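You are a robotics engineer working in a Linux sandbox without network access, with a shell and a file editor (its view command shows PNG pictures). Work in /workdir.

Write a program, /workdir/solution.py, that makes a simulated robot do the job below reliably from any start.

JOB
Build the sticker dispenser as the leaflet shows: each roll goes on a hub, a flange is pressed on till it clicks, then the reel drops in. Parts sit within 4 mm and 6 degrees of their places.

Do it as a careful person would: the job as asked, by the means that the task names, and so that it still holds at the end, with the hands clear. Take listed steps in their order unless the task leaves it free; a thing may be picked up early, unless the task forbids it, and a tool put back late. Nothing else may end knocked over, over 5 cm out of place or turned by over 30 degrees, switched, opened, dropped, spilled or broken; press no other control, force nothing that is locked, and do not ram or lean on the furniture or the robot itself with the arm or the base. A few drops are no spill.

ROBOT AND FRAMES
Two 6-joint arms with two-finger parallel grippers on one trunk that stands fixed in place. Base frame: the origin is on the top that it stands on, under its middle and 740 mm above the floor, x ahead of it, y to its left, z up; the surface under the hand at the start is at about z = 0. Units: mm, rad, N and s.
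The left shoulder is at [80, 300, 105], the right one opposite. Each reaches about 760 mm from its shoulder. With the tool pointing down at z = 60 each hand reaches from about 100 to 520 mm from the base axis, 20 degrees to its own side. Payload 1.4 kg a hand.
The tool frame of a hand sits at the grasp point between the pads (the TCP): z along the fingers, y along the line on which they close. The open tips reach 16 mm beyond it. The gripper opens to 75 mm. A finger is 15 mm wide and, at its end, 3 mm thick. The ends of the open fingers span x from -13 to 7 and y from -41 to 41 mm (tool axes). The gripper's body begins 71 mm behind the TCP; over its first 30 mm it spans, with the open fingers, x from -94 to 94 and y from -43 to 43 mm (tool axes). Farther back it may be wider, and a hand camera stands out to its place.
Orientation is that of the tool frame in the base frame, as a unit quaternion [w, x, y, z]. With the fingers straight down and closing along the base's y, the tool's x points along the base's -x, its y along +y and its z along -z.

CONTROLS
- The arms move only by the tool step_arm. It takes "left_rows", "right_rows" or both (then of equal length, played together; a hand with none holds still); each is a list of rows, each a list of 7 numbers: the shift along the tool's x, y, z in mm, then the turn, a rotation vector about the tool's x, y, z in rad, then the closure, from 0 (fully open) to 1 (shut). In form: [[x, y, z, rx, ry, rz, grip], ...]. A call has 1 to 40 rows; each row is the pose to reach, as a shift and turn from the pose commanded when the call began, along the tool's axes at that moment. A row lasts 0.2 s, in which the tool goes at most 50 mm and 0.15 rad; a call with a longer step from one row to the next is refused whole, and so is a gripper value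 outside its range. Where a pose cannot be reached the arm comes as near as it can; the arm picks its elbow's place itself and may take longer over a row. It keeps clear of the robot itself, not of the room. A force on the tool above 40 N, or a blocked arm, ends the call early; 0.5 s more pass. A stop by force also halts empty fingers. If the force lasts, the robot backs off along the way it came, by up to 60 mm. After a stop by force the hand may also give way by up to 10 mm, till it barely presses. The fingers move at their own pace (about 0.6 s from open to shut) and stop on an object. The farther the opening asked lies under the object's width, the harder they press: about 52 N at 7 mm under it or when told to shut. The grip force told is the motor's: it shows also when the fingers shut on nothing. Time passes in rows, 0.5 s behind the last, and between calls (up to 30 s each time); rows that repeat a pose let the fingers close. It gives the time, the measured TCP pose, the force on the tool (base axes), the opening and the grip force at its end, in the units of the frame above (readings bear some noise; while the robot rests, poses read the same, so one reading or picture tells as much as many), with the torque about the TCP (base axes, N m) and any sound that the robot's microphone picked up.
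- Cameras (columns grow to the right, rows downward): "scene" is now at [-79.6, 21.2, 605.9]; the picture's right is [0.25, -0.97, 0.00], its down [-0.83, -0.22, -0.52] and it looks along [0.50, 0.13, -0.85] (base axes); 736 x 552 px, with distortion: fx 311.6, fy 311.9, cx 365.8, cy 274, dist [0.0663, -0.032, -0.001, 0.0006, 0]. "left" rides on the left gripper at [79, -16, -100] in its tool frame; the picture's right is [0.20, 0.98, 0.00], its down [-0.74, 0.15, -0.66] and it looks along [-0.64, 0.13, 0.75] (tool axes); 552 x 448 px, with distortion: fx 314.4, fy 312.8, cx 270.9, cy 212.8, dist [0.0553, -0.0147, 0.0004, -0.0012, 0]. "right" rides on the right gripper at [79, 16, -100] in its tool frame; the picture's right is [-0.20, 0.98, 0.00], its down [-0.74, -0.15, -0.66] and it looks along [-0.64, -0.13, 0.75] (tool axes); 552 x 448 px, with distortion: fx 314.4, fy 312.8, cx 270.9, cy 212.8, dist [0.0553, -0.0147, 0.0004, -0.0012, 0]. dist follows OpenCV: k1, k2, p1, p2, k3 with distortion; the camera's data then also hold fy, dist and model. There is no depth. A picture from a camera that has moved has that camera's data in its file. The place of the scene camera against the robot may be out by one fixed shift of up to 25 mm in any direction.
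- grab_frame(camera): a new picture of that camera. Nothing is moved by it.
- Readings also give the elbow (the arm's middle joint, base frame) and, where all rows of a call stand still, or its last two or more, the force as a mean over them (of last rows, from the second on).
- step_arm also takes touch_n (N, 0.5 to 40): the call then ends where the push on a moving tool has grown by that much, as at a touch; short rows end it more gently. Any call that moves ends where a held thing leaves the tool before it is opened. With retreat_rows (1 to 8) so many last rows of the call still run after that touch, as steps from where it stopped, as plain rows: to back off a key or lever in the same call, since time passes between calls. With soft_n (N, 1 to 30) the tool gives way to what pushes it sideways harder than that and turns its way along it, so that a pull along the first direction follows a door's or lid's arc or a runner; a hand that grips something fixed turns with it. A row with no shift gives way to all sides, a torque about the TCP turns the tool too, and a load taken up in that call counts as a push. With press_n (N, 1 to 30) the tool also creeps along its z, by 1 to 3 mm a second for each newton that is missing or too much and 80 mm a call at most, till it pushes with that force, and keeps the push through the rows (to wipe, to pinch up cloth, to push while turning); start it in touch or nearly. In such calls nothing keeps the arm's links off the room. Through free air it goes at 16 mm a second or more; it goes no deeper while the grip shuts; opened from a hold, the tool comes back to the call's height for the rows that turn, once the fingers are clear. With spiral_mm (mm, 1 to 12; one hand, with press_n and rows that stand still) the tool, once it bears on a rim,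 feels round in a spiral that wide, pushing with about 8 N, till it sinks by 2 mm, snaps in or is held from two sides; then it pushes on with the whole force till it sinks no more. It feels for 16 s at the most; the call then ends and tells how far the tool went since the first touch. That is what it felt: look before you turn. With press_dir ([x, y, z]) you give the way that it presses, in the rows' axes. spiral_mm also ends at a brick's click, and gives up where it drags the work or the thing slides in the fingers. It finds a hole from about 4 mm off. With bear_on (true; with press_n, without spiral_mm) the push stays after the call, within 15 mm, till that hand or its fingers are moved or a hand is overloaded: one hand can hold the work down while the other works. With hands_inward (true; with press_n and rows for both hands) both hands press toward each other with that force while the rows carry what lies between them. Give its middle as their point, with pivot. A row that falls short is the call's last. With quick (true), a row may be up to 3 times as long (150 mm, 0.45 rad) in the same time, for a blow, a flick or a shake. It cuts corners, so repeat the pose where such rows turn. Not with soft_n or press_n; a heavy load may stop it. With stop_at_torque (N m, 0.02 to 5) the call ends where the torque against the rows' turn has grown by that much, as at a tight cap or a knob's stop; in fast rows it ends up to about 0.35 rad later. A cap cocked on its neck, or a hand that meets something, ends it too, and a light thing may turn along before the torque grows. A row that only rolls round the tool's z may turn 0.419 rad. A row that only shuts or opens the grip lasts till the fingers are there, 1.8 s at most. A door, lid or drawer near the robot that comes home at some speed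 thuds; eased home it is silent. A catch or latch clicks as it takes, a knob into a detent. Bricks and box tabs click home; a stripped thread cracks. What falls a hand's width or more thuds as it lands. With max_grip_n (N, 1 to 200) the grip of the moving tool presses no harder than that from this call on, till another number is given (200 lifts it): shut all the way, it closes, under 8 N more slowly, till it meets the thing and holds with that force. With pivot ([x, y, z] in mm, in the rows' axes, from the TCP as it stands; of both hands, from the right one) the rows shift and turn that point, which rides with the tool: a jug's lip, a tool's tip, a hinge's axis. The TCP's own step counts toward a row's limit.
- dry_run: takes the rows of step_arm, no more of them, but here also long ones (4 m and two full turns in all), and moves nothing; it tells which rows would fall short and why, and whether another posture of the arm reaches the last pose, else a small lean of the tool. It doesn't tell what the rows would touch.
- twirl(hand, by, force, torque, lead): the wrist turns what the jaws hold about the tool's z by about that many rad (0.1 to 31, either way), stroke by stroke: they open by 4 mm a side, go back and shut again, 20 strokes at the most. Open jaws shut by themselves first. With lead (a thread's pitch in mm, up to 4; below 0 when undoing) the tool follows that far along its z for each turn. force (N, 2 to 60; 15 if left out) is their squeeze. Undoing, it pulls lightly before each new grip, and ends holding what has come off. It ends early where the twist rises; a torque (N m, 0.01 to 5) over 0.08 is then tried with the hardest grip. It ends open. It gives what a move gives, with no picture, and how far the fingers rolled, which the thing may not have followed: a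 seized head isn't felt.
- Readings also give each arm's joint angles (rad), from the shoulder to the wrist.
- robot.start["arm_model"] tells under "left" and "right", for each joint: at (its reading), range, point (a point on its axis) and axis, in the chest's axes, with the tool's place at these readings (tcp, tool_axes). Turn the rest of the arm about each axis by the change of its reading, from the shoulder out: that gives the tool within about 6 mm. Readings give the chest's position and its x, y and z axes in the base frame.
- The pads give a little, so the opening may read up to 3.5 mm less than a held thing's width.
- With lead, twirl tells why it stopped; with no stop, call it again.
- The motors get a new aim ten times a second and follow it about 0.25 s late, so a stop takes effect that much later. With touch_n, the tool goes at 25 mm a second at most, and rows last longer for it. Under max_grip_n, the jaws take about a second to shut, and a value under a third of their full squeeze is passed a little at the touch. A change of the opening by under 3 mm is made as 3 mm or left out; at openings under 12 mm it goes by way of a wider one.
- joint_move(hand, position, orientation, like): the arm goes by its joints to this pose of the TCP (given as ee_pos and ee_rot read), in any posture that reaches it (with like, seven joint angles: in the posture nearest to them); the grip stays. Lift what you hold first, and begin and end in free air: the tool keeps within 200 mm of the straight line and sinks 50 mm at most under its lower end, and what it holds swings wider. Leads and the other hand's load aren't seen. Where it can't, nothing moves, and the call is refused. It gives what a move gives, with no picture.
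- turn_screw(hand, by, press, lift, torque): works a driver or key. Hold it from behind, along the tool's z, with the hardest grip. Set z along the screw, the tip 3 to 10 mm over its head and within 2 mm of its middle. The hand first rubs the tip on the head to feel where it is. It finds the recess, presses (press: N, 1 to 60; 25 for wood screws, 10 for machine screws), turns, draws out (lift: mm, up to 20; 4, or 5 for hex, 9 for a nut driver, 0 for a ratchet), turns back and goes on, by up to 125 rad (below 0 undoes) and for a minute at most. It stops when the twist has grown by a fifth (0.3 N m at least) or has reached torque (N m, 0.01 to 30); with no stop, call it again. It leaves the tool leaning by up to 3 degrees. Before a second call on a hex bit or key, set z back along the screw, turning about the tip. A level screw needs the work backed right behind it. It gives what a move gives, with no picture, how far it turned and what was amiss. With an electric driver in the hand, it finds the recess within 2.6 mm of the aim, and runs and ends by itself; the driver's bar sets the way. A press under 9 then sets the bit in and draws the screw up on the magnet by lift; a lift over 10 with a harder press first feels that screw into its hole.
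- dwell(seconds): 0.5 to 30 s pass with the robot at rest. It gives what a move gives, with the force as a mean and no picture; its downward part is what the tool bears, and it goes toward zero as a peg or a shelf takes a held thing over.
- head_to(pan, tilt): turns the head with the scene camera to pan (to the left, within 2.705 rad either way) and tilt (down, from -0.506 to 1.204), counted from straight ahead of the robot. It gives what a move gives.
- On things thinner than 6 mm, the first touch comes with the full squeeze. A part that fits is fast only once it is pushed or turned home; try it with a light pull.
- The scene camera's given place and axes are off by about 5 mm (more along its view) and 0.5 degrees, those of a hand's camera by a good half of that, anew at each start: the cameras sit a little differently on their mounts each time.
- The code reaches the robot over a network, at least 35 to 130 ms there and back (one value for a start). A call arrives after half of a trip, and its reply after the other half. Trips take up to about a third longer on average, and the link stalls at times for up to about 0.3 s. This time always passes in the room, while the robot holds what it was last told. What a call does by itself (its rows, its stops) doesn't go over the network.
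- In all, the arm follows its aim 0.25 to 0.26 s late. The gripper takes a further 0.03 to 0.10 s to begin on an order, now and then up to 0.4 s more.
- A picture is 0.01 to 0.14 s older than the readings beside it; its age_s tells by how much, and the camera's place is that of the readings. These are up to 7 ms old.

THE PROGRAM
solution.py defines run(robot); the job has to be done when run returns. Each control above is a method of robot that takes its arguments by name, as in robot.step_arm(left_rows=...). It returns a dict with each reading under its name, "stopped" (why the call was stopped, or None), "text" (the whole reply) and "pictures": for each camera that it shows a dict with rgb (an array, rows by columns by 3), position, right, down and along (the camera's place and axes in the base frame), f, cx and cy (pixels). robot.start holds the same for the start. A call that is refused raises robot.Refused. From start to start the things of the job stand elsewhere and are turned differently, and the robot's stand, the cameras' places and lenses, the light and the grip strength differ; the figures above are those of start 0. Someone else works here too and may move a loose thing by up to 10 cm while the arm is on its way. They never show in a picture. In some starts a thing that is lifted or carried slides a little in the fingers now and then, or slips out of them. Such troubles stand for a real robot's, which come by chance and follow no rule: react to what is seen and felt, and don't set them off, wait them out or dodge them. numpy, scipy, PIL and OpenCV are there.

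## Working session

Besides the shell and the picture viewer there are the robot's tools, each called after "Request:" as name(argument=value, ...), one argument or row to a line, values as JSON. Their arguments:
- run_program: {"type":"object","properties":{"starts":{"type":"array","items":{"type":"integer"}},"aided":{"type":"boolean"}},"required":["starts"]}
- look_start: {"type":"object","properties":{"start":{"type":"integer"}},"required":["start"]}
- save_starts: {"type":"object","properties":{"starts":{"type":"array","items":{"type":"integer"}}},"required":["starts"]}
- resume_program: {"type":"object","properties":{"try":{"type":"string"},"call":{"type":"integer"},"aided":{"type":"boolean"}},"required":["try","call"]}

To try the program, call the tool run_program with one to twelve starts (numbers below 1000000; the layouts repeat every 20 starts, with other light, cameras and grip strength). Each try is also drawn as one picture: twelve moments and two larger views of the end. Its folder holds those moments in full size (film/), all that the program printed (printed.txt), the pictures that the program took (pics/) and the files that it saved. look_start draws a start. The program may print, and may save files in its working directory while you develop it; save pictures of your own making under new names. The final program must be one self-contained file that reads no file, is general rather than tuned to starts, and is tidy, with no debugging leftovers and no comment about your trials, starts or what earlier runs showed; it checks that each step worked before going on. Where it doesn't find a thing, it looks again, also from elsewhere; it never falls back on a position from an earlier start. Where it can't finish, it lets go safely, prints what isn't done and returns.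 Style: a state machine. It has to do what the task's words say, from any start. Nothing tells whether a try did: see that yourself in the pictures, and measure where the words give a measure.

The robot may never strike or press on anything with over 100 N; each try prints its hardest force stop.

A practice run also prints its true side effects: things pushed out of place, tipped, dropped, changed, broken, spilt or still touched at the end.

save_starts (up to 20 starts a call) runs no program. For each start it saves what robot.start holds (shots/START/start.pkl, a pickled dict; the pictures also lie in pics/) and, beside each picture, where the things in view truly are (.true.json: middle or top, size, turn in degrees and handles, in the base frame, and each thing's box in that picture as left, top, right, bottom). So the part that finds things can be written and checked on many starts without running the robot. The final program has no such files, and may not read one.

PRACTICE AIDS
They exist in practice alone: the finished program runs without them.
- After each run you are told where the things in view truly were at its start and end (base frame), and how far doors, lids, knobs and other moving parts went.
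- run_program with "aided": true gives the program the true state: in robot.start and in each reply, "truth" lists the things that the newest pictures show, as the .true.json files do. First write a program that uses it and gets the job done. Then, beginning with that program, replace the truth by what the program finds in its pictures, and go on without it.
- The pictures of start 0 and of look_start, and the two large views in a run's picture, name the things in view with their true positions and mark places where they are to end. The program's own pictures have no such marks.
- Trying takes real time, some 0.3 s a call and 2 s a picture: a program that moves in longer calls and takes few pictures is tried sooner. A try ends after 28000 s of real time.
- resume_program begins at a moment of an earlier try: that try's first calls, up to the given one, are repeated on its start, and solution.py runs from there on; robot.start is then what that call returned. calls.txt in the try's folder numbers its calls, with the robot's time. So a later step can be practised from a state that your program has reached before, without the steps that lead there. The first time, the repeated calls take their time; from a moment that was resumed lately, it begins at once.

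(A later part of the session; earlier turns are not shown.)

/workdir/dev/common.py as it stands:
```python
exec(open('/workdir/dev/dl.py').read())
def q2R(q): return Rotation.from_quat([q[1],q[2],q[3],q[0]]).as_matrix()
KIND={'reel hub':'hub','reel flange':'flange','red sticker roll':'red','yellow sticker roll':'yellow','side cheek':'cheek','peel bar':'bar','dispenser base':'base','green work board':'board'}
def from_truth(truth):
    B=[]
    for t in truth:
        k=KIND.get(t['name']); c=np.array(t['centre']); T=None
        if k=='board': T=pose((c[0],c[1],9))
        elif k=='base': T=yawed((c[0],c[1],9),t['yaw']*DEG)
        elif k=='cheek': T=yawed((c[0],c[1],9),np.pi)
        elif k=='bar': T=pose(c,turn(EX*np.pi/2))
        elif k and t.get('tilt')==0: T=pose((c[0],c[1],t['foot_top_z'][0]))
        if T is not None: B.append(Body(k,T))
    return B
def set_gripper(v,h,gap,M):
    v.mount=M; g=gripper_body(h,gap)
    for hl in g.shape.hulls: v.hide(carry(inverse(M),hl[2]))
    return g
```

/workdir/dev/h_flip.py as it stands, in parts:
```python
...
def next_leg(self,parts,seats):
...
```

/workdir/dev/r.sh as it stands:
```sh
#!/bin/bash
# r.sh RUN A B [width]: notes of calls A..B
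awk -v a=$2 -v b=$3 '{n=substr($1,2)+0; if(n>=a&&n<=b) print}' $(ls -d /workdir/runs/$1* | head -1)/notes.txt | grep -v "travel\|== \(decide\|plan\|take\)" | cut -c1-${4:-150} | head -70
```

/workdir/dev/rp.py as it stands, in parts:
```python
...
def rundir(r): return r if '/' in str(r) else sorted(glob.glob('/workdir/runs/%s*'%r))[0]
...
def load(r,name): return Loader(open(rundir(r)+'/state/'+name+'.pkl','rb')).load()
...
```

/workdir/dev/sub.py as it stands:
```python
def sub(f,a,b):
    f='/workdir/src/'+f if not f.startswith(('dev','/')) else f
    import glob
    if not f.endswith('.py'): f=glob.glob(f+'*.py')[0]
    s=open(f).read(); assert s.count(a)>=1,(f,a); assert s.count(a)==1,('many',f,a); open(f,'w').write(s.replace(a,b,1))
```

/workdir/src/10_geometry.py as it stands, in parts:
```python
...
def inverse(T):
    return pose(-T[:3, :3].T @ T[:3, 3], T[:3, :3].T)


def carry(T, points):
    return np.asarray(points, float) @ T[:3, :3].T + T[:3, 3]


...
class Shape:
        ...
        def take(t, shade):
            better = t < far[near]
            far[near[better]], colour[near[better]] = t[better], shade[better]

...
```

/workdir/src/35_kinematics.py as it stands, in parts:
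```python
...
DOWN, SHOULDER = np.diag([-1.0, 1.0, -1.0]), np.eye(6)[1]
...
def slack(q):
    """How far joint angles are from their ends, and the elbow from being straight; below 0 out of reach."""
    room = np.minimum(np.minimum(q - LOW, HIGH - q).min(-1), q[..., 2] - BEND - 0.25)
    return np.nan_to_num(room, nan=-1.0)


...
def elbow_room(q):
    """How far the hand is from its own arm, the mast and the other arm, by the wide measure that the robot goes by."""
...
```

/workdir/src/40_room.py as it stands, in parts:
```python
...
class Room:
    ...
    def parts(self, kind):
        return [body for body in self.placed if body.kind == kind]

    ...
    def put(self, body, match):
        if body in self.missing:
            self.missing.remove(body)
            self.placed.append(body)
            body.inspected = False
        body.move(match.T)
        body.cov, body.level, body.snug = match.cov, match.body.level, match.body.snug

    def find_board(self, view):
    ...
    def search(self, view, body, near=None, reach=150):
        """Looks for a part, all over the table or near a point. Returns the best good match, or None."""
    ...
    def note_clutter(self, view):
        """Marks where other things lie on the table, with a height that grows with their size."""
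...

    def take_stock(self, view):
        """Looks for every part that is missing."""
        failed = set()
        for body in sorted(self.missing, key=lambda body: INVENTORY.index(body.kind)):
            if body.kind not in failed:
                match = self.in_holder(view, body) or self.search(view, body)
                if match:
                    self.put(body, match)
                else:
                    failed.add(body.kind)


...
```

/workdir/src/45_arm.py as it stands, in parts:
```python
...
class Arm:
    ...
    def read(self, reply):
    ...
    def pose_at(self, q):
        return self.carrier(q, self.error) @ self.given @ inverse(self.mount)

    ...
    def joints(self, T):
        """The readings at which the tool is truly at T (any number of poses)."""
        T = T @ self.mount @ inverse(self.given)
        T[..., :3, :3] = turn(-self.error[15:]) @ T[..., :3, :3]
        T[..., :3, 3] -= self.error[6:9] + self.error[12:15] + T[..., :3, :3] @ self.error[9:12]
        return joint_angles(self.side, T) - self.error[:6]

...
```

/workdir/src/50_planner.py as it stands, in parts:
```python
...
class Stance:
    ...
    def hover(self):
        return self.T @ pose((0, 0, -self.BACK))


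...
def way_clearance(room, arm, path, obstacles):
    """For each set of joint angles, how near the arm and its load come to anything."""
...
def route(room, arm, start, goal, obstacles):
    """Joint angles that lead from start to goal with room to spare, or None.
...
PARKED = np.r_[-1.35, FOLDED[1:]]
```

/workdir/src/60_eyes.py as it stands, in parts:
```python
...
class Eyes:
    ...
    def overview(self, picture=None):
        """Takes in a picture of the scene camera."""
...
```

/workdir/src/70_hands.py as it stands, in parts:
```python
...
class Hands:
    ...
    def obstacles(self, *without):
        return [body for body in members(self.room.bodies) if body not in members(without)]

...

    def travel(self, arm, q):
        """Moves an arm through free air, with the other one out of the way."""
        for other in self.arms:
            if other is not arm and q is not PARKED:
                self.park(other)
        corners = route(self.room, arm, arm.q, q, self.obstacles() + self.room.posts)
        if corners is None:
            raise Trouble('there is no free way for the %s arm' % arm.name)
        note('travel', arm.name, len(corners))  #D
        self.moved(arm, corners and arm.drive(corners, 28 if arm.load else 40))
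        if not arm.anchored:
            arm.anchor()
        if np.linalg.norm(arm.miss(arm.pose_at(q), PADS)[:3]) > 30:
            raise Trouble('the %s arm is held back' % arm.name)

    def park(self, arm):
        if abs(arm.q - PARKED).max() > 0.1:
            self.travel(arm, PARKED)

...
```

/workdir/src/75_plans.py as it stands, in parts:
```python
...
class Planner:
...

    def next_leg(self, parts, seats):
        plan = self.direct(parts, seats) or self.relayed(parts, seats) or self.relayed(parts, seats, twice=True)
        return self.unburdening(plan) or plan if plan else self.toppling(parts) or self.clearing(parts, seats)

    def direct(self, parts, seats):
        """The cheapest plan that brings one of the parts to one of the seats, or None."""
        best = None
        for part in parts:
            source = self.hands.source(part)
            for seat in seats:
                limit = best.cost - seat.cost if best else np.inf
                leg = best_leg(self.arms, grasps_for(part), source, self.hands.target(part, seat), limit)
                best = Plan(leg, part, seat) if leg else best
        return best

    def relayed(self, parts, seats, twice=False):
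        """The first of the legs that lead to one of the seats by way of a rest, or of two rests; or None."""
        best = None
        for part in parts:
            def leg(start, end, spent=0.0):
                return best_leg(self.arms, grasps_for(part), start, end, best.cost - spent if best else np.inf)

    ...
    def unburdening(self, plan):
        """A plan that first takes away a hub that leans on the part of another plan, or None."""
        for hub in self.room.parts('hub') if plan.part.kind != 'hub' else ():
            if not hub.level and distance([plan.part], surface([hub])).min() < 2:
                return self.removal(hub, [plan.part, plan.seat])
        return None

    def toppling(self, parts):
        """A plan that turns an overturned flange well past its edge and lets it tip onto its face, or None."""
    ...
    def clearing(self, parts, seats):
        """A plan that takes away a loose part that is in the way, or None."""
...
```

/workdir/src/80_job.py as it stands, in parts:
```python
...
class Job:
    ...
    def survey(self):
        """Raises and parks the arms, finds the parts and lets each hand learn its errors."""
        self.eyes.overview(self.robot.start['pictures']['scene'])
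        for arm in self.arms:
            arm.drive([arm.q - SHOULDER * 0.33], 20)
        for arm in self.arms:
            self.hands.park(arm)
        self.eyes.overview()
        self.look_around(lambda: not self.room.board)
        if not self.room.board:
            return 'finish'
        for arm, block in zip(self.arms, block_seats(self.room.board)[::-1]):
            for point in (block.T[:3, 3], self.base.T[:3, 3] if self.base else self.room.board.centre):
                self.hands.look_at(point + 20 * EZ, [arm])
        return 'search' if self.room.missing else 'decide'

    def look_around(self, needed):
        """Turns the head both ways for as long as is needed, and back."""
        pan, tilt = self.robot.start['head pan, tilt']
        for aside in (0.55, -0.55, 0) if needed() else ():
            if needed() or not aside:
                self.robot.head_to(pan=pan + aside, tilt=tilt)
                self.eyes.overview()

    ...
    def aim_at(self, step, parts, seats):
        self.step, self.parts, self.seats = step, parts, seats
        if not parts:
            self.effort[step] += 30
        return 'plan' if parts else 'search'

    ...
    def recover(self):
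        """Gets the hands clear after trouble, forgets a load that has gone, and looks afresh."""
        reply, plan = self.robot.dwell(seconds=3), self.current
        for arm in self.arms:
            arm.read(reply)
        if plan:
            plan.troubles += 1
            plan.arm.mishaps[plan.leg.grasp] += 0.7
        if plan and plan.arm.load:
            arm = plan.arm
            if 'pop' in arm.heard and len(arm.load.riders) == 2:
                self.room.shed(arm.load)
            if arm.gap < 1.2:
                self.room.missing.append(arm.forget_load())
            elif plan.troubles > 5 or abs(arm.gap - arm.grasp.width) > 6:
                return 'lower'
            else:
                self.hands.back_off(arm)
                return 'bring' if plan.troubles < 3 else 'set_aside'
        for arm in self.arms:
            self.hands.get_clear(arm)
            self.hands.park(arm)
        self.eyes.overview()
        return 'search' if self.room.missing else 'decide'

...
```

View /workdir/pics/a.png

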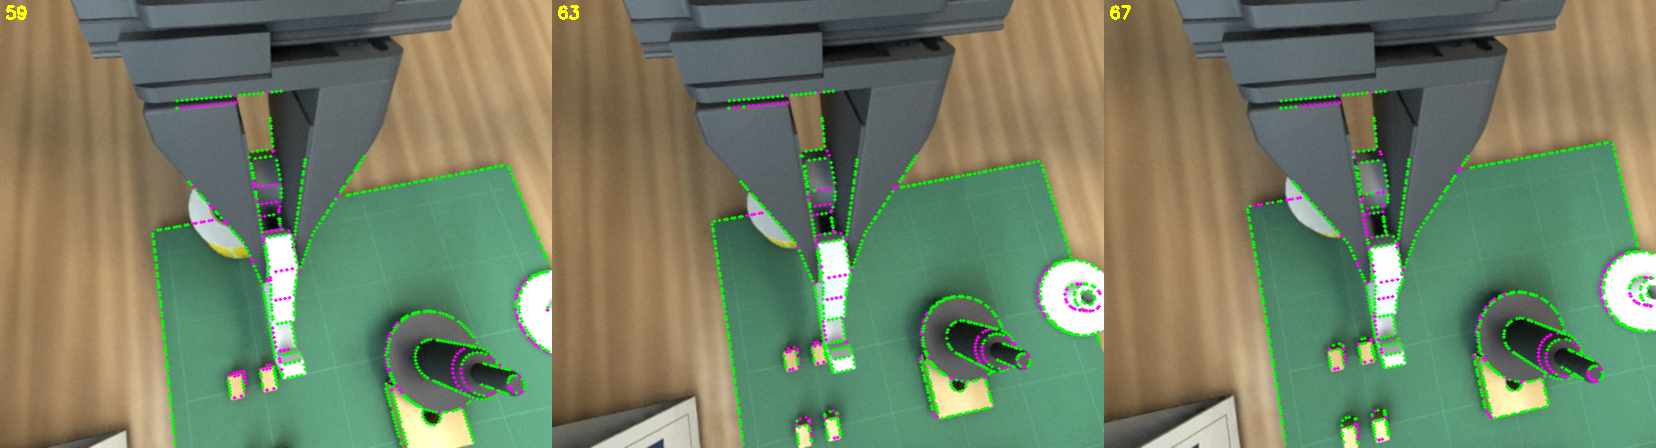

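```bash
cd /workdir && dev/r.sh 040_start106 0 57 170 | grep -v "align\|take miss\|at grasp"; python3 - <<'E'
exec(open('/workdir/dev/rp.py').read())
np.set_printoptions(precision=1,suppress=True)
import os
for n in sorted(os.listdir('runs/040_start106/state')):
    if n.startswith('job') and int(n[-8:-4])<90 and ('decide' in n or 'take' in n):
        j=load('040_start106',n[:-4]); print(n,[(b.centre,b.inspected) for b in j.room.parts('yellow')],[b.kind for b in j.room.missing])
E
```

```text
[0 0s] == survey base? cheek? cheek? bar? yellow? red? hub? hub? flange? flange? (0/0)
[0 0s]   overview 0 NEW base[385.  18.  51.] NEW cheek[ 450. -182.   49.] NEW cheek[450. 218.  48.] NEW bar[265.  18.  23.] NEW yellow[ 252. -578.   27.] NEW hub[ 337. -1
[7 18s]   overview 1 NEW red[439. 334.  30.]
[9 22s]   look 2 l [ 8.2 -7.9 -2. ] [0.7 2.4 0.2] bchr hub*[-0.1 -0.7 -0. ]
[11 26s]   look 3 l [ 0.6  1.4 -0.7] [ 0.5 -0.1 -0.1] bch
[14 35s]   look 4 r [10.3 -3.4  6.2] [-0.2 -4.8  5. ] bch
[16 39s]   look 5 r [-2.7 -0.9 -3.3] [-0.1 -0.1  0.1] bch
[17 39s]   overview 6
[17 39s] PLAN cheek 1 | cheek [450.6 217.8  48.5] left lean -12 cost 4.19 to [385.5 104.8  14.9] base
[20 50s]   look 7 l [-0.1 -4.8  1.5] [-0.4  0.4  0.1] bcBh bar*[-0.4  0.9  0.1]
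[22 52s]   look 8 l [-0.4 -1.2  0.1] [-0.1  0.1 -0.2] bcBh
[25 56s] gap 9.5 10 53.5
[27 58s]   look 9 l [0.5 0.9 0. ] [-0.1  0.1  0.1] cbBh cheek[-1.6 -0.2  0.8]
[27 58s] == bring (46/95)
[29 65s]   look 10 l [ 0.5  0.4 -0.4] [ 0.3 -0.4 -0. ] cbhr
[29 65s] bring [ 0. -0. -0.] [-0.  -0.1 -0.1]
[31 67s]   look 11 l [-0.8 -1.2 -0.4] [ 0.1 -0.1 -0.3] cbhr
[31 67s] == insert (58/109)
[35 70s]   look 12 l [0.8 1.4 0.1] [-0.  -0.1  0.2] cbhr
[38 72s]   look 13 l [-0.5 -0.3 -0.1] [ 0.2 -0.1 -0. ] cbhr
[40 74s]   look 14 l [ 0.2  0.2 -0.3] [-0.  -0.1  0. ] cbhr
[40 74s] entered 0 6.75 of 14.0 [ 1.7 -0.6  0.8] spot [-0.4 -0.1  0. ] off [0.4 0.1 0. ]
[41 76s] seated 0.26 [ 0.3 -2.4  4.3]
[41 76s] == press (75/127)
[42 77s] press 7 None -0.13 [-0.5 -0.7  5.4] [0.3 0.1 0.4] [-0.1  0.1  0. ]
[43 78s] == release (82/134)
[46 82s]   look 15 l [ 0.4  0.5 -1.2] [0.2 0.  0.1] bhrc
[46 82s] == verify (87/141)
[46 82s] left cheek True True [0.4 0.9] [173.7   0.9] 
[47 82s]   overview 16
[47 82s] PLAN cheek 2 | cheek [ 450.4 -182.6   48.5] right lean 24 cost 14.05 to [ 419.9 -267.3    9. ] board
[50 92s]   look 17 r [-0.9 -1.5 -1.8] [-0.1 -0.5  0.1] ch
[53 96s] gap 9.5 10 54.3
[55 98s]   look 18 r [ 0.4 -0.5 -0.2] [-0.1 -0.2 -0.2] ch cheek[ 1.9 -0.1 -1. ]
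[55 98s] == bring (103/162)
[57 101s]   look 19 r [0.4 0.1 1.2] [-0.  -0.4 -0. ] ch cheek[-1.8  0.2  3.6]
[57 101s] bring [0.2 0.  4. ] [ 0.2  0.9 -0.1]
job_decide0016.pkl [(array([ 251.9, -578.1,   26.7]), False)] []
job_decide0046.pkl [(array([ 251.9, -578.1,   26.7]), False)] []
job_decide0082.pkl [(array([ 251.9, -578.1,   26.7]), False)] []
job_take0017.pkl [(array([ 251.9, -578.1,   26.7]), False)] []
job_take0047.pkl [(array([ 251.9, -578.1,   26.7]), False)] []
job_take0083.pkl [(array([ 251.9, -578.1,   26.7]), False)] []
```

```bash
cd /workdir && cat src/60_eyes.py src/55_seats.py
```

```text
# ---------------------------------------------------------------- keeping track of things

def lock(view, bodies, others):
    """Sets a camera's pose by bodies whose places are known."""
    home, best = view.T, (0.0, view.T)
    for T in candidates(view, view, bodies, others):
        view.T = T
        outline, _ = refine(view, bodies, {view: home}, others, reach=(6, 3), noise=2.5)
        best = max(best, ((outline.support() - 0.25).sum(), view.T), key=lambda entry: entry[0])
    view.T = best[1]
    return best[0] > 0


def widened(body, mm, degrees):
    twin = body.twin()
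    twin.cov, twin.snug = body.cov + body.leeway(mm, degrees), False
    return twin


class Eyes:
    """Keeps the model of the room and the arms' errors in step with the pictures."""

    def __init__(self, robot, room, arms):
        self.robot, self.room, self.arms = robot, room, arms
        self.scene_shift, self.scene_turn = np.zeros(3), np.eye(4)

    def overview(self, picture=None):
        """Takes in a picture of the scene camera."""
        room, view = self.room, View(picture or self.robot.grab_frame(camera='scene')['pictures']['scene'])
        given, view.T = view.T, shifted(view.T @ self.scene_turn, self.scene_shift)
        hide_robot(view, [(arm.side, arm.q) for arm in self.arms])
        if room.board:
            view.cov = spread(2, 0.25)
            lock(view, [room.board] + [body for body in room.placed if body.inspected], room.bodies)
        else:
            room.find_board(view)
        if room.board:
            self.scene_shift = view.centre - given[:3, 3]
            self.scene_turn = pose(R=given[:3, :3].T @ view.T[:3, :3])
            if not room.leaflet:
                room.find_leaflet(view)
            for body in list(room.placed):
                self.glance(view, body)
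            room.take_stock(view)
            room.note_clutter(view)

    def glance(self, view, body):
        """Checks from afar that a part is still where it was."""
        others = [other for other in self.room.bodies if other is not body]
        now = Match(view, body, others)
        if now.seen > 0.5 and not (body.snug and now.good):
            match = fit(view, widened(body, 2, 2), others, [body.T], reach=(4, 3))
            if not match.good:
                self.relocate(view, body, match)
            elif np.linalg.norm(match.body.centre - body.centre) > 8:
                self.room.put(body, match)
                body.inspected = False

    def relocate(self, view, body, poor):
        """Looks around for a part that a picture does not bear out."""
        match = self.room.search(view, body, body.centre)
        if match and match.score > poor.score:
            self.room.put(body, match)
            body.inspected = False
        elif poor.colour < 0.35 and poor.seen > 0.55 or poor.edges < 0.12 and poor.colour < 0.6 and poor.seen > 0.5:
            self.room.lose(body)

    def look(self, arm):
        """Takes in a picture of a hand's camera. Returns the parts that it bears out."""
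        room, view = self.room, arm.picture()
        hide_robot(view, [(other.side, other.q) for other in self.arms if other is not arm])
        expected = view.T
        lock(view, [room.board] + [body for body in room.placed if body.inspected or body.kind == 'base'],
             room.bodies + view.load)
        seen = [arm.load] if arm.load and self.check_load(view, arm.load) else []
        seen += [body for body in list(room.placed) if self.check(view, body)]
        room.take_stock(view)
        for body in members(seen):
            body.cov = body.cov + body.leeway(0.15, 0.15)
            if body.kind == 'hub':
                room.centre_up(body)
        free = {view: expected, **{body: body.T for body in members(seen)}}
        _, covs = refine(view, [room.board] + seen, free, room.bodies + view.load, reach=(3, 2))
        arm.learn(expected, view, covs.pop(view))
        for body, cov in covs.items():
            body.cov = cov
        return seen

    def check(self, view, body):
        """Brings a part's pose up to date. Says whether it can be used to set the camera."""
        room = self.room
        others = [other for other in room.bodies if other is not body] + view.load
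        if not (view.relative(body)[2, 3] > 0 and view.inside(view.project(body.centre), -250)):
            return False
        now = Match(view, body, others)
        near = np.linalg.norm(body.centre - view.centre) < 400
        if now.seen < 0.3 or not near:
            return body.inspected and near and now.seen > 0.08 and now.edges > 0.3
        if body.inspected and now.good and (body.snug or now.edges > 0.55):
            return True
        match = self.refit(view, body, others, thorough=now.seen > 0.5 and body.kind != 'base')
        if body.inspected and now.good and match.score < now.score + 0.15 * abs(now.score):
            return True
        if not match.good:
            if now.seen > 0.5:
                self.relocate(view, body, match)
            return False
        if match.seen < 0.55 and (body.snug or not body.inspected):
            return False
        room.put(body, match)
        body.cov, body.inspected = match.cov + body.leeway(0.7, 0.3), True
        return True

    def refit(self, view, body, others, thorough):
        """The best match for a part about where it was; if thorough, also lying otherwise or in a holder."""
        matches = [fit(view, widened(body, 3, 3), others)]
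        if body.kind == 'bar':
            matches = [self.room.laid_down(view, matches[0].body, others)]
        if thorough and not body.inspected:
            matches.append(self.room.recognise(view, body, others, body.centre))
        free = max(matches, key=lambda match: match.score)
        snug = thorough and self.room.in_holder(view, body, np.array([body.centre, free.body.centre]))
        return snug if snug and (body.kind == 'bar' or snug.score > free.score - 0.25 * abs(free.score)) else free

    def check_load(self, view, load):
        """Follows a part that may have slid in the fingers; of the bar too little is seen for that."""
        if load.kind == 'bar':
            return False
        others = self.room.bodies + view.load[:1]
        now = Match(view, load, others)
        if now.good and now.edges > 0.55:
            load.cov = load.cov + load.leeway(0.3, 0.5)
            return True
        match = fit(view, widened(load, 5, 8), others)
        if match.score > now.score + 0.1 * abs(now.score):
            load.move(match.T)
            load.cov, now = match.cov + load.leeway(0.3, 0.5), match
        return now.good
# ---------------------------------------------------------------- where the parts belong

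class Seat:
    """A place for a part: a pose on a holder, which it enters straight from above by depth.

    tip is the point of the part that has to meet the holder's mouth, and play how nearly.
    A seat with a catch clicks when the part is home. fall is how far above the seat it is let go.
    """

    def __init__(self, holder, relative, depth=0.0, tip=(0, 0, 0), play=2.0, catch=False, cost=0.0):
        self.holder, self.relative, self.depth, self.tip = holder, relative, depth, np.array(tip, float)
        self.play, self.catch, self.cost, self.fall = play, catch, cost, 0.0

    @property
    def T(self):
        return self.holder.T @ self.relative

    def nearest(self, part, T):
        """The seated pose of a part that is nearest to a pose of it."""
        seated = self.T @ symmetries(part.kind)
        seated = seated[np.einsum('nij,ij->n', seated[:, :3, :3], T[:3, :3]).argmax()]
        if part.kind == 'cheek':
            return seated
        return pose(seated[:3, 3], swing(T[:3, 2], seated[:3, 2]) @ T[:3, :3])

    def offset(self, part):
        """By how many mm and degrees a part is off this seat."""
        twist = twist_to(self.nearest(part, part.T), part.T, part.centre)
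        return np.linalg.norm(twist[:3]), np.linalg.norm(twist[3:]) / DEG

    def holds(self, part, mm=3.5, degrees=5.5):
        return all(np.array(self.offset(part)) < (mm, degrees))

    def let_go_higher(self, fall):
        seat = copy(self)
        seat.fall, seat.cost = fall, self.cost + 0.3 * fall
        return seat


def cheek_seats(base):
    return [Seat(base, pose((s * SLOT, 0, SLOT_FLOOR)), depth=PLATE - SLOT_FLOOR, play=0.5) for s in (-1, 1)]


def block_seats(board):
    return [Seat(board, pose((*xy, BLOCK_TOP - 10)), depth=10, play=0.5) for xy in BLOCKS]


def roll_seat(hub):
    return Seat(hub, pose((0, 0, ROLL_SEAT)), depth=HUB_LENGTH - ROLL_SEAT, play=1.2)


def flange_seat(hub):
    return Seat(hub, pose((0, 0, FLANGE_SEAT)), depth=HUB_LENGTH - FLANGE_SEAT, play=0.4, catch=True)


def reel_seat(base, colour):
    s = {'yellow': -1, 'red': 1}[colour]
    return Seat(base, pose((3 * s, 18, 64.8), turn(EY * s * np.pi / 2)), depth=24, tip=(0, 0, 44), play=0.6)


def bar_seat(base):
    return Seat(base, pose((0, -30, 39.5), turn(EY * np.pi / 2)), depth=16, play=1.0)


def seats_for(room, part):
    """The seats on other parts that are ready for a part."""
    bases, hubs = room.parts('base'), room.parts('hub')
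    if part.kind in ('yellow', 'red'):
        return [roll_seat(hub) for hub in hubs if not hub.riders]
    if part.kind == 'flange':
        return [flange_seat(hub) for hub in hubs if len(hub.riders) == 1]
    if part.kind == 'hub':
        return [reel_seat(base, part.riders[0].kind) for base in bases if len(part.riders) == 2]
    if part.kind == 'bar':
        return [bar_seat(base) for base in bases if len(base.riders) >= 2]
    return [seat for base in bases for seat in cheek_seats(base) if part.kind == 'cheek']


# The tilts (degrees) in which a part is put down for a while, in how many headings, and at what cost.
RESTS = {'cheek': [(0, 8, 2), (90, 8, 3), (-90, 8, 3)], 'bar': [(90, 4, 2)], 'flange': [(0, 1, 2)],
         'yellow': [(0, 1, 2), (90, 4, 8)], 'red': [(0, 1, 2), (90, 4, 8)],
         'hub': [(38.2, 8, 2), (110.5, 8, 3)], 'spool': [(38.2, 8, 2), (92, 8, 3)], 'reel': [(38.2, 8, 2), (90, 8, 3)]}


def rests(room, part, attitude=None, up=0.0):
    """Where a part can be put down for a while: as it stays put, or else in a given attitude and so far up."""
    ways = [(turn(EY * tilt * DEG), count, cost) for tilt, count, cost in RESTS[stage_of(part)]]
    seats = []
    for spot, (R, count, cost) in product(free_spots(room, part), ways if attitude is None else [(attitude, 8, 2)]):
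        for heading in np.arange(count) * 2 * np.pi / count:
            T = shifted(room.resting(part, turn(EZ * heading) @ R, spot).T, EZ * up)
            seats.append(Seat(room.board, inverse(room.board.T) @ T, cost=cost + 0.1 * up))
    return seats
```

```bash
cd /workdir && cat > dev/ph.py <<'E'
"""phantoms: parts whose place at the first decide is far from where a hand's camera first confirmed them"""
exec(open('/workdir/dev/rp.py').read())
np.set_printoptions(precision=0,suppress=True)
import os,sys
for r in sorted(sum((glob.glob('runs/%s*'%p) for p in sys.argv[1:]),[])):
    ns=sorted(n for n in os.listdir(r+'/state') if n.startswith('job_decide'))
    try: j=load(r,ns[0][:-4])
    except Exception as e: print(r,'old'); continue
    out=[]
    for b in j.room.placed:
        l=carry(inverse(j.room.board.T),b.centre)
        if abs(l[1])>420 or not -310<l[0]<190: out.append((b.kind,b.centre,l,b.inspected))
    if out or j.room.missing: print(r[5:],out,[b.kind for b in j.room.missing])
E
python3 dev/ph.py 032 034 039 040; grep -n "class Match" -A42 src/30_vision.py
```

```text
032_start39 [] ['red']
040_start106 [('yellow', array([ 252., -578.,   27.]), array([-113., -596.,   18.]), False)] []
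295:class Match:
296-    """How well a picture bears out a body at its pose: by edges, by colour and in all."""
297-
298-    def __init__(self, view, body, others):
299-        self.body, self.T, self.cov = body, body.T, body.cov
300-        outline = Outline(view, [body], others, spacing=3.0)
301-        support = outline.support()
302-        pixels, step = view.mesh(body, 36)
303-        shape, pixels = pixels.shape[:2], pixels.reshape(-1, 2)
304-        rays = view.rays(pixels)
305-        _, own, _ = view.cast(rays, body.group)
306-        _, colour, which = view.cast(rays, outline.solids)
307-        shown = (view.inside if body.held else view.shows)(pixels)
308-        mine = shown & (which >= 0) & (which < len(outline.bodies))
309-        agree = view.colour_fit(pixels[mine], np.where(body.held & (colour == WHITE), STEEL, colour)[mine])
310-        masks = np.uint8(own != ANY).reshape(shape)
311-        wide = 2 * int(max(1, 1.5 / step)) + 1
312-        inner, outer = (cv2.dilate(masks, np.ones((k, k), np.uint8)).ravel() for k in (wide, wide + 4))
313-        around = shown & (outer > inner) & np.isin(colour, (ANY, GREEN))
314-        self.spill = max([view.colour_fit(pixels[around], c).sum() / max(around.sum(), 1)
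315-                          for c in np.unique(own) if c != ANY], default=0)
316-        self.seen = mine.sum() / max(masks.sum(), 1) * (len(support) >= 8)
317-        self.edges, self.colour = support.sum() / max(len(support), 1), agree.sum() / max(len(agree), 1)
318-        self.score = (support - 0.25).sum() * 3 / (36 * step) + (agree - 0.4).sum() / 290 - self.spill
319-        self.weakest = min([agree[which[mine] == k].mean() for k in range(len(outline.bodies))
320-                            if body.riders and (which[mine] == k).sum() > 25], default=1)
321-        self.hole = hole_contrast(view, body) if body.kind == 'flange' else 1.0
322-        self.score += 3 * self.seen * self.hole * (body.kind == 'flange')
323-        self.far = np.linalg.norm(view.relative(body)[:3, 3]) > 450
324-
325-    @property
326-    def good(self):
327-        least = {'hub': 0.3, 'cheek': 0.33, 'base': 0.4}.get(self.body.kind, 0.45)
328-        if self.body.kind == 'bar':
329-            least = (0.05 if self.far else 0.25) if self.body.snug else (0.25 if self.far else 0.4)
330-        return self.seen > 0.25 and self.edges > least and self.colour > 0.45 and self.edges + self.colour > 0.95
331-
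332-    @property
333-    def distinct(self):
334-        return self.good and self.seen > 0.45 and self.spill < 0.35 and self.hole > 0.08 and self.weakest > 0.3
335-
336-
337-def fit(view, body, others, starts=None, reach=(6, 3)):
```

```bash
cd /workdir && cat src/00_head.py src/20_parts.py; cat dev/debug.py; ls runs/040_start106/state | grep over | head -3
```

```text
"""Builds the sticker dispenser."""
from collections import Counter, defaultdict
from copy import copy
from functools import cached_property, lru_cache
from itertools import combinations, product

import cv2
import numpy as np
from scipy.linalg import block_diag
from scipy.spatial import ConvexHull
from scipy.spatial.transform import Rotation

# ---------------------------------------------------------------- the parts

BOARD_TOP, BOARD_HALF = 9.0, np.array([140.0, 340.0])
BLOCKS, BLOCK_TOP = [(-20, -185), (-20, 185)], 12.0
STANDS = [(85, -200), (85, 200)]
BAR_REST = (-100.5, 0, 14)
PROFILE = [(-45, 0), (-45, 46), (-39.5, 46), (-36.6, 41), (-36.6, 27.5), (-23.4, 27.5), (-23.4, 41), (-13.2, 55),
           (-4, 79), (8.5, 79), (12.4, 71), (12.4, 53.6), (23.6, 53.6), (23.6, 71), (27.5, 79), (39, 79),
           (45, 73), (45, 0)]
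SLOT, SLOT_FLOOR, PLATE = 87.0, 6.0, 20.0
ROLL_SEAT, FLANGE_SEAT, HUB_LENGTH = 22.0, 66.0, 88.0


def board_shape():
    shape = Shape().box((-140, 140), (-340, 340), (-BOARD_TOP, -0.5), GREEN)
    for (x, y), (u, v) in zip(BLOCKS, STANDS):
        shape.box((x - 20, x + 20), (y - 20, y + 20), (0, BLOCK_TOP), WOOD).ring(5.5, BLOCK_TOP, x, y)
        for a, b in product((-1, 1), (-25, 25)):
            shape.box((u + a * 5.8, u + a * 14.6), (v + b - 6, v + b + 6), (0, 13.2), WOOD)
    for a, y in product((-1, 1), (-70, 70)):
        shape.box((-100.1 + a * 7.2, -100.1 + a * 15.8), (y - 4.9, y + 4.9), (0, 13.8), WOOD)
        shape.box((-100.1, -100.1 + a * 7.2), (y - 4.9, y + 4.9), (0, 8), WOOD, False)
    return shape.done()


def base_shape():
    """Along x from slot to slot, with the reels' notches towards +y."""
    shape = Shape().plate([(y, z + SLOT_FLOOR if z else PLATE) for y, z in PROFILE], 11.9, BLUE)
    shape.lines += Shape().box((-110, 110), (-60, 60), (2, PLATE), BLUE).lines
    for s in (-1, 1):
        rim = [(s * (SLOT + a * 6.55), b * 45.5, PLATE) for a, b in ((-1, -1), (1, -1), (1, 1), (-1, 1))]
        shape.lines += zip(rim, rim[1:] + rim[:1])
        shape.box((s * (SLOT + 6.5), s * 110), (-60, 60), (0, PLATE), BLUE, False)
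        shape.box((-110, 110), (s * 45.5, s * 60), (0, PLATE), BLUE, False)
    shape.box((6.5 - SLOT, SLOT - 6.5), (-60, 60), (0, PLATE), BLUE, False)
    return shape.box((-110, 110), (-60, 60), (0, SLOT_FLOOR), BLUE, False).done()


def hub_shape():
    shape = Shape().drum(4.8, 0, 10, BLACK).drum(9.9, 10, 19, BLACK).drum(28.9, 19, ROLL_SEAT, BLACK)
    shape.drum(11.85, ROLL_SEAT, 63, BLACK).drum(9.5, 63, FLANGE_SEAT, BLACK, rims=False).ring(9.5, FLANGE_SEAT)
    shape.drum(4.85, FLANGE_SEAT, HUB_LENGTH - 1.6, BLACK, rims=False)
    return shape.drum(3.3, HUB_LENGTH - 3, HUB_LENGTH, BLACK, rims=False).ring(3.3, HUB_LENGTH).done()


def leaflet_shape():
    """A sheet that leans back from its foot, which runs along y."""
    corners = [(x + t, y, z) for x, z in ((0, 4), (150, 261)) for y in (-210, 210) for t in (0, 3)]
    shape = Shape().hull(corners, WHITE)
    rim = [corners[k] for k in (0, 2, 6, 4)]
    shape.lines += zip(rim, rim[1:] + rim[:1])
    return shape.done(4.0)


def roll_shape(colour):
    return Shape().drum(27.2, 0, 42, colour, WHITE).ring(12.7, 0).ring(12.7, 42).done()


SHAPES = {
    'board': board_shape(), 'base': base_shape(), 'cheek': Shape().plate(PROFILE, 4.85, WHITE).done(),
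    'hub': hub_shape(), 'yellow': roll_shape(YELLOW), 'red': roll_shape(RED),
    'flange': Shape().drum(29.1, 0, 3, WHITE).drum(10, 3, 12, WHITE).ring(5.15, 0).ring(5.15, 12).done(),
    'bar': Shape().drum(5.5, -95, 95, STEEL, rims=False).drum(8, -100, -95, STEEL).drum(8, 95, 100, STEEL).done(),
    'leaflet': leaflet_shape(),
}

# ================================================================ development only
import pickle, time, sys, types, os, traceback
np.set_printoptions(precision=1, suppress=True, linewidth=200)
DBG = {'log': None, 'calls': 0, 'pics': 0, 't': 0.0, 'truth': {}, 'looks': 0, 'robot': None, 't0': time.time(), 'real': 0.0}


DEFAULTS = {'heard': set()}


def note(*a):
    if DBG['log'] is None:
        DBG['log'] = open('notes.txt', 'w')
    print('[%d %.0fs]' % (DBG['calls'], DBG['t']), *[round(float(x), 2) if isinstance(x, (float, np.floating)) else
          tuple(round(float(y), 1) if isinstance(y, float) else y for y in x) if isinstance(x, tuple) else x for x in a], file=DBG['log'], flush=True)


class Spy:
    def __init__(self, robot):
        self.robot, self.start, self.Refused = robot, robot.start, robot.Refused
        self.replies = open('replies.pkl', 'wb')

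    def __getattr__(self, name):
        def call(**kw):
            t = time.time()
            DBG['calls'] += 1
            try:
                r = getattr(self.robot, name)(**kw)
            except self.Refused as e:
                note('REFUSED', name, e)
                raise
            DBG['real'] += time.time() - t
            DBG['t'] = r.get('t', DBG['t'])
            if r.get('truth'):
                DBG['truth'] = r['truth']
            if DBG['calls'] > 700 + DBG.get('c0', 0):
                raise SystemError('too many calls')
            DBG['pics'] += name == 'grab_frame'
            pickle.dump((name, kw, {k: v for k, v in r.items() if k != 'pictures'}), self.replies)
            odd = [l for l in r.get('text', '').splitlines() if not l.startswith(('t:', 'left_', 'right_', 'chest', 'head pan', 'left joints', 'right joints', 'stops so far'))]
            if name != 'grab_frame' and (r.get('stopped') or odd):
                note('REPLY', name, r.get('stopped'), ' / '.join(odd)[:200])
            return r
        return call


class Saver(pickle.Pickler):
    def persistent_id(self, o):
        if isinstance(o, Spy):
            return ('robot',)
        if isinstance(o, type) and globals().get(o.__name__) is o and o.__name__ not in ('Rotation', 'ConvexHull'):
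            return ('class', o.__name__)
        if isinstance(o, Shape):
            for k, s in SHAPES.items():
                if s is o:
                    return ('shape', k)
        return None


class Loader(pickle.Unpickler):
    def persistent_load(self, p):
        return DBG['robot'] if p[0] == 'robot' else globals()[p[1]] if p[0] == 'class' else SHAPES[p[1]]


NAMES = {'cheek': 'side cheek', 'hub': 'reel hub', 'yellow': 'yellow sticker roll', 'red': 'red sticker roll', 'flange': 'reel flange', 'bar': 'peel bar'}


def truth(room, part):
    """The part's true centre less the model's, both against the base, in the base's axes."""
    try:
        base = room.parts('base')[0]
        tb = next(t for t in DBG['truth'] if t['name'] == 'dispenser base')
        mine = carry(inverse(base.T), part.centre) - base.shape.middle
        R = turn(EZ * tb['yaw'] * DEG)
        all_ = [(np.array(t['centre']) - tb['centre']) @ R for t in DBG['truth'] if t['name'] == NAMES[part.kind]]
        best = min(all_, key=lambda p: np.linalg.norm(p - mine))
        return 'true %s err %s' % (best + base.shape.middle, best - mine)
    except Exception:
        return ''


def checkpoint(job):
    note('==', job.state, *[b.kind + '?' for b in job.room.missing], '(%.0f/%.0f)' % (DBG['real'], time.time() - DBG['t0']))
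    os.makedirs('state', exist_ok=True)
    Saver(open('state/job_%s%04d.pkl' % (job.state, DBG['calls']), 'wb')).dump(job)


def _wrap():
    look, overview = Eyes.look, Eyes.overview

    def logged_look(self, arm):
        os.makedirs('state', exist_ok=True)
        Saver(open('state/look%04d.pkl' % (DBG['calls'] + 1), 'wb')).dump((self, arm, DBG['pics'] + 1))
        before, was = arm.T, {b: (b.T, b.inspected) for b in self.room.placed + [arm.load] * bool(arm.load)}
        seen = look(self, arm)
        d = twist_to(before, arm.T, before[:3, 3])
        moved = ['%s%s%s' % (b.kind, '' if was[b][1] else '*', twist_to(was[b][0], b.T, b.centre)[:3].round(1)) for b in seen
                 if b in was and np.linalg.norm(twist_to(was[b][0], b.T, b.centre)[:3]) > 0.7]
        note('  look', DBG['pics'], arm.name[0], d[:3], d[3:] / DEG, ''.join(b.kind[0] if b.kind != 'bar' else 'B' for b in seen), *moved,
             *['NEW ' + b.kind for b in self.room.placed if b not in was], *['LOST ' + b.kind for b in was if b in self.room.missing])
        return seen

    def logged_overview(self, picture=None):
        os.makedirs('state', exist_ok=True)
        Saver(open('state/over%04d.pkl' % (DBG['calls'] + 1), 'wb')).dump((self, None, DBG['pics'] + 1))
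        was = {b: b.T for b in self.room.placed}
        overview(self, picture)
        note('  overview', DBG['pics'], *['NEW %s%s' % (b.kind, b.centre.round()) for b in self.room.placed if b not in was],
             *['MOVED %s%s' % (b.kind, b.centre.round()) for b in self.room.placed if b in was and b.T is not was[b]],
             *['LOST ' + b.kind for b in was if b in self.room.missing])
    Eyes.look, Eyes.overview = logged_look, logged_overview


def run(robot):
    _wrap()
    DBG['robot'] = Spy(robot)
    try:
        if RESUME:
            job = Loader(open(RESUME, 'rb')).load()
            DBG['calls'] = DBG['c0'] = int(RESUME[-8:-4])
            for arm in job.arms:
                for k, v in DEFAULTS.items():
                    arm.__dict__.setdefault(k, copy(v))
        else:
            job = Job(DBG['robot'])
        exec(HOOK, {**globals(), 'job': job})
        job.run()
    except Exception:
        note(traceback.format_exc())
        print(traceback.format_exc()[-900:])
    note('END real %.0f/%.0f' % (DBG['real'], time.time() - DBG['t0']))
    print('calls', DBG['calls'], 't', DBG['t'], 'real %.0f/%.0f' % (DBG['real'], time.time() - DBG['t0']))


Seat.catch = False
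job_recover0060.pkl
job_recover0068.pkl
over0001.pkl
```

```bash
cd /workdir && cat > dev/w1.py <<'E'
exec(open('/workdir/dev/rp.py').read())
np.set_printoptions(precision=2,suppress=True,linewidth=160)
import time
for r,n in (('040_start101','job_take0135'),('039_start70',None)):
    if n is None:
        t=open(rundir(r)+'/notes.txt').read().splitlines()
        i=next(k for k,l in enumerate(t) if 'no free way' in l); print('\n'.join(x[:150] for x in t[i-4:i+1]))
        k=max(k for k in range(i) if '] == ' in t[k]); n='job_%s%04d'%(t[k].split()[3],int(t[k].split()[0][1:]))
    j=load(r,n)
    p=j.current; arm=p.arm
    q=arm.joints(p.leg.take.hover)
    print(arm.q,q,p.leg.take.hover[:3,3], slack(q), elbow_room(q))
    obs=j.hands.obstacles()+j.room.posts
    print('ends',way_clearance(j.room,arm,[arm.q,q],obs))
    for a in (0,.12,.25,.42,.65):
        g=q-SHOULDER*a; print(a,slack(g),elbow_room(g),way_clearance(j.room,arm,[g],obs),arm.pose_at(g)[:3,3])
    t=time.time(); print(route(j.room,arm,PARKED,q,obs),time.time()-t)
E
python3 dev/w1.py; grep -n "class Body" -A32 src/10_geometry.py
```

```text
[ 1.45 -0.65  2.2   1.37  1.57 -0.62] [ 1.37 -0.41  2.41  0.98  1.69  0.58] [  70.69 -142.25   54.63] 0.5511616935099806 35.48250283412108
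ends [27.75 30.  ]
0 0.5511616935099806 35.48250283412108 [30.] [  70.69 -142.25   54.63]
0.12 0.5511616935099806 35.482502834121135 [30.] [  71.62 -137.92   72.83]
0.25 0.5511616935099806 35.48250283412122 [30.] [  72.09 -135.67   93.  ]
0.42 0.5511616935099806 35.48250283412122 [29.08] [  71.89 -136.62  119.51]
0.65 0.47565830115885666 35.482502834121135 [24.03] [  70.14 -144.83  154.36]
[array([ 1.37, -0.41,  2.41,  0.98,  1.69,  0.58])] 0.08980798721313477
[95 172s]   overview 33
[95 172s] == plan (252/336)
[95 172s] PLAN the flange on the yellow roll | flange [ 129.  -121.3    6. ] right lean -6 cost 7.68 to [297.7 -93.3  77. ] hub
[95 172s] == take (252/337)
[95 172s] TROUBLE there is no free way for the right arm
[ 1.52 -0.67  2.2   1.37  1.68 -0.9 ] [ 1.2  -0.3   2.33  0.99  1.64  0.42] [ 125.08 -125.21   55.  ] 0.5421755922470565 50.04519181934997
ends [30. 30.]
0 0.5421755922470565 50.04519181934997 [30.] [ 125.08 -125.21   55.  ]
0.12 0.5421755922470565 50.04519181934998 [30.] [ 126.55 -121.45   73.84]
0.25 0.5421755922470565 49.515027503921985 [27.11] [ 127.21 -119.78   94.63]
0.42 0.5421755922470565 47.45608374092278 [19.18] [ 126.57 -121.4   121.85]
0.65 0.5421755922470565 44.28686449619396 [10.68] [ 123.07 -130.36  157.44]
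[array([ 1.2 , -0.3 ,  2.33,  0.99,  1.64,  0.42])] 0.050101280212402344
203:class Body:
204-    """A shape at a pose in the room, or in the tool frame of the hand that holds it.
205-
206-    cov is the covariance of its pose. A level body stands flat, a snug one sits in a holder, and
207-    an inspected one has been seen from near by. Its riders are seated on it and move with it.
208-    """
209-
210-    def __init__(self, kind, T, cov=None, shape=None):
211-        self.kind, self.shape, self.T, self.cov = kind, shape or SHAPES[kind], T, cov
212-        self.held = self.level = self.snug = self.inspected = False
213-        self.riders = []
214-
215-    @property
216-    def centre(self):
217-        return carry(self.T, self.shape.middle)
218-
219-    @property
220-    def axis(self):
221-        return self.T[:3, 2]
222-
223-    @property
224-    def group(self):
225-        return [self] + [body for rider in self.riders for body in rider.group]
226-
227-    def move(self, T):
228-        change, self.T = T @ inverse(self.T), T
229-        for body in self.group[1:]:
230-            body.T = change @ body.T
231-
232-    def edges(self, eye):
233-        """The bar's shaft mirrors what is around it, so in a holder it is known by its collars alone."""
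234-        return self.shape.edges(eye, 100 if self.snug else np.inf)
235-
```

```bash
cd /workdir && cat dev/sub.py && python3 - <<'E'
exec(open('/workdir/dev/sub.py').read())
sub('70','''    def travel(self, arm, q):
        """Moves an arm through free air, with the other one out of the way."""
        for other in self.arms:
            if other is not arm and q is not PARKED:
                self.park(other)
        corners = route(self.room, arm, arm.q, q, self.obstacles() + self.room.posts)
''','''    def way(self, arm, start, goal):
        """Joint angles that lead from start to goal, if need be by way of the parking place; or None."""
        corners = route(self.room, arm, start, goal, self.obstacles() + self.room.posts)
        if corners is None and start is not PARKED and goal is not PARKED:
            halves = self.way(arm, start, PARKED), self.way(arm, PARKED, goal)
            corners = None if None in halves else halves[0] + halves[1]
        return corners

    def travel(self, arm, q):
        """Moves an arm through free air, with the other one out of the way."""
        for other in self.arms:
            if other is not arm and q is not PARKED:
                self.park(other)
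        corners = self.way(arm, arm.q, q)
''')
sub('75','''    def next_leg(self, parts, seats):
        plan = self.direct(parts, seats) or self.relayed(parts, seats) or self.relayed(parts, seats, twice=True)
        return self.unburdening(plan) or plan if plan else self.toppling(parts) or self.clearing(parts, seats)
''','''    def next_leg(self, parts, seats):
        """The best plan to whose part the arm finds a way, or None."""
        for _ in range(12):
            plan = self.delivery(parts, seats)
            plan = self.unburdening(plan) or plan if plan else self.toppling(parts) or self.clearing(parts, seats)
            if not plan or self.hands.way(plan.arm, PARKED, plan.arm.joints(plan.leg.take.hover)) is not None:
                return plan
            plan.arm.mishaps[plan.leg.grasp] = np.inf
        return None

    def delivery(self, parts, seats):
        """A direct plan or, where there is none or it has gone wrong before, the cheapest of all."""
        plan = self.direct(parts, seats)
        if plan and not plan.arm.mishaps[plan.leg.grasp]:
            return plan
        plans = plan, self.relayed(parts, seats) or self.relayed(parts, seats, twice=True)
        return min(filter(None, plans), key=lambda plan: plan.cost, default=None)
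''')
sub('80','''        self.step, self.parts, self.seats = step, parts, seats
''','''        for arm in self.arms if step != self.step else ():
            arm.mishaps.clear()
        self.step, self.parts, self.seats = step, parts, seats
''')
sub('80','''            plan.arm.mishaps[plan.leg.grasp] += 0.7
''','''            plan.arm.mishaps[plan.leg.grasp] += 0.7 + 0.5 * plan.arm.mishaps[plan.leg.grasp]
''')
sub('10','''        self.riders = []

    @property
    def centre''','''        self.riders, self.score = [], 0.0

    @property
    def centre''')
sub('10','''an inspected one has been seen from near by. Its riders are seated on it and move with it.
''','''an inspected one has been seen from near by. Its riders are seated on it and move with it.
    score tells how well it matched the picture by which it was placed.
''')
sub('40','''        body.cov, body.level, body.snug = match.cov, match.body.level, match.body.snug
''','''        body.cov, body.score, body.level, body.snug = match.cov, match.score, match.body.level, match.body.snug
''')
sub('40','''    def take_stock(self, view):''','''    def reconsider(self, view):
        """Looks all over again for the loose parts, in case a thing that only resembles one was taken for it."""
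        for body in [body for body in self.placed if not body.snug]:
            match = self.search(view, body)
            if match and match.score > body.score:
                self.put(body, match)

    def take_stock(self, view):''')
sub('60','''        """Takes in a picture of the scene camera."""''','''        """Takes in a picture of the scene camera, and returns it."""''')
sub('60','''            room.note_clutter(view)
''','''            room.note_clutter(view)
        return view
''')
sub('80','''        self.eyes.overview()
        self.look_around(lambda: not self.room.board)
        if not self.room.board:
            return 'finish'
''','''        self.room.reconsider(self.eyes.overview())
        self.look_around(lambda: not self.room.board)
        if not self.room.board:
            return 'finish'
''')
E
grep -n "def twin" -A12 src/10_geometry.py
```

```text
def sub(f,a,b):
    f='/workdir/src/'+f if not f.startswith(('dev','/')) else f
    import glob
    if not f.endswith('.py'): f=glob.glob(f+'*.py')[0]
    s=open(f).read(); assert s.count(a)>=1,(f,a); assert s.count(a)==1,('many',f,a); open(f,'w').write(s.replace(a,b,1))
243:    def twin(self, T=None):
244-        """A copy, riders and all, for trying out another pose."""
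245-        twin = Body(self.kind, self.T, self.cov, self.shape)
246-        twin.held, twin.level, twin.snug = self.held, self.level, self.snug
247-        twin.riders = [rider.twin() for rider in self.riders]
248-        if T is not None:
249-            twin.move(T)
250-        return twin
251-
252-    def lowest(self):
253-        return min(body.T[2, 3] + body.shape.lowest(body.T[2, :3]) for body in self.group)
254-
255-
```

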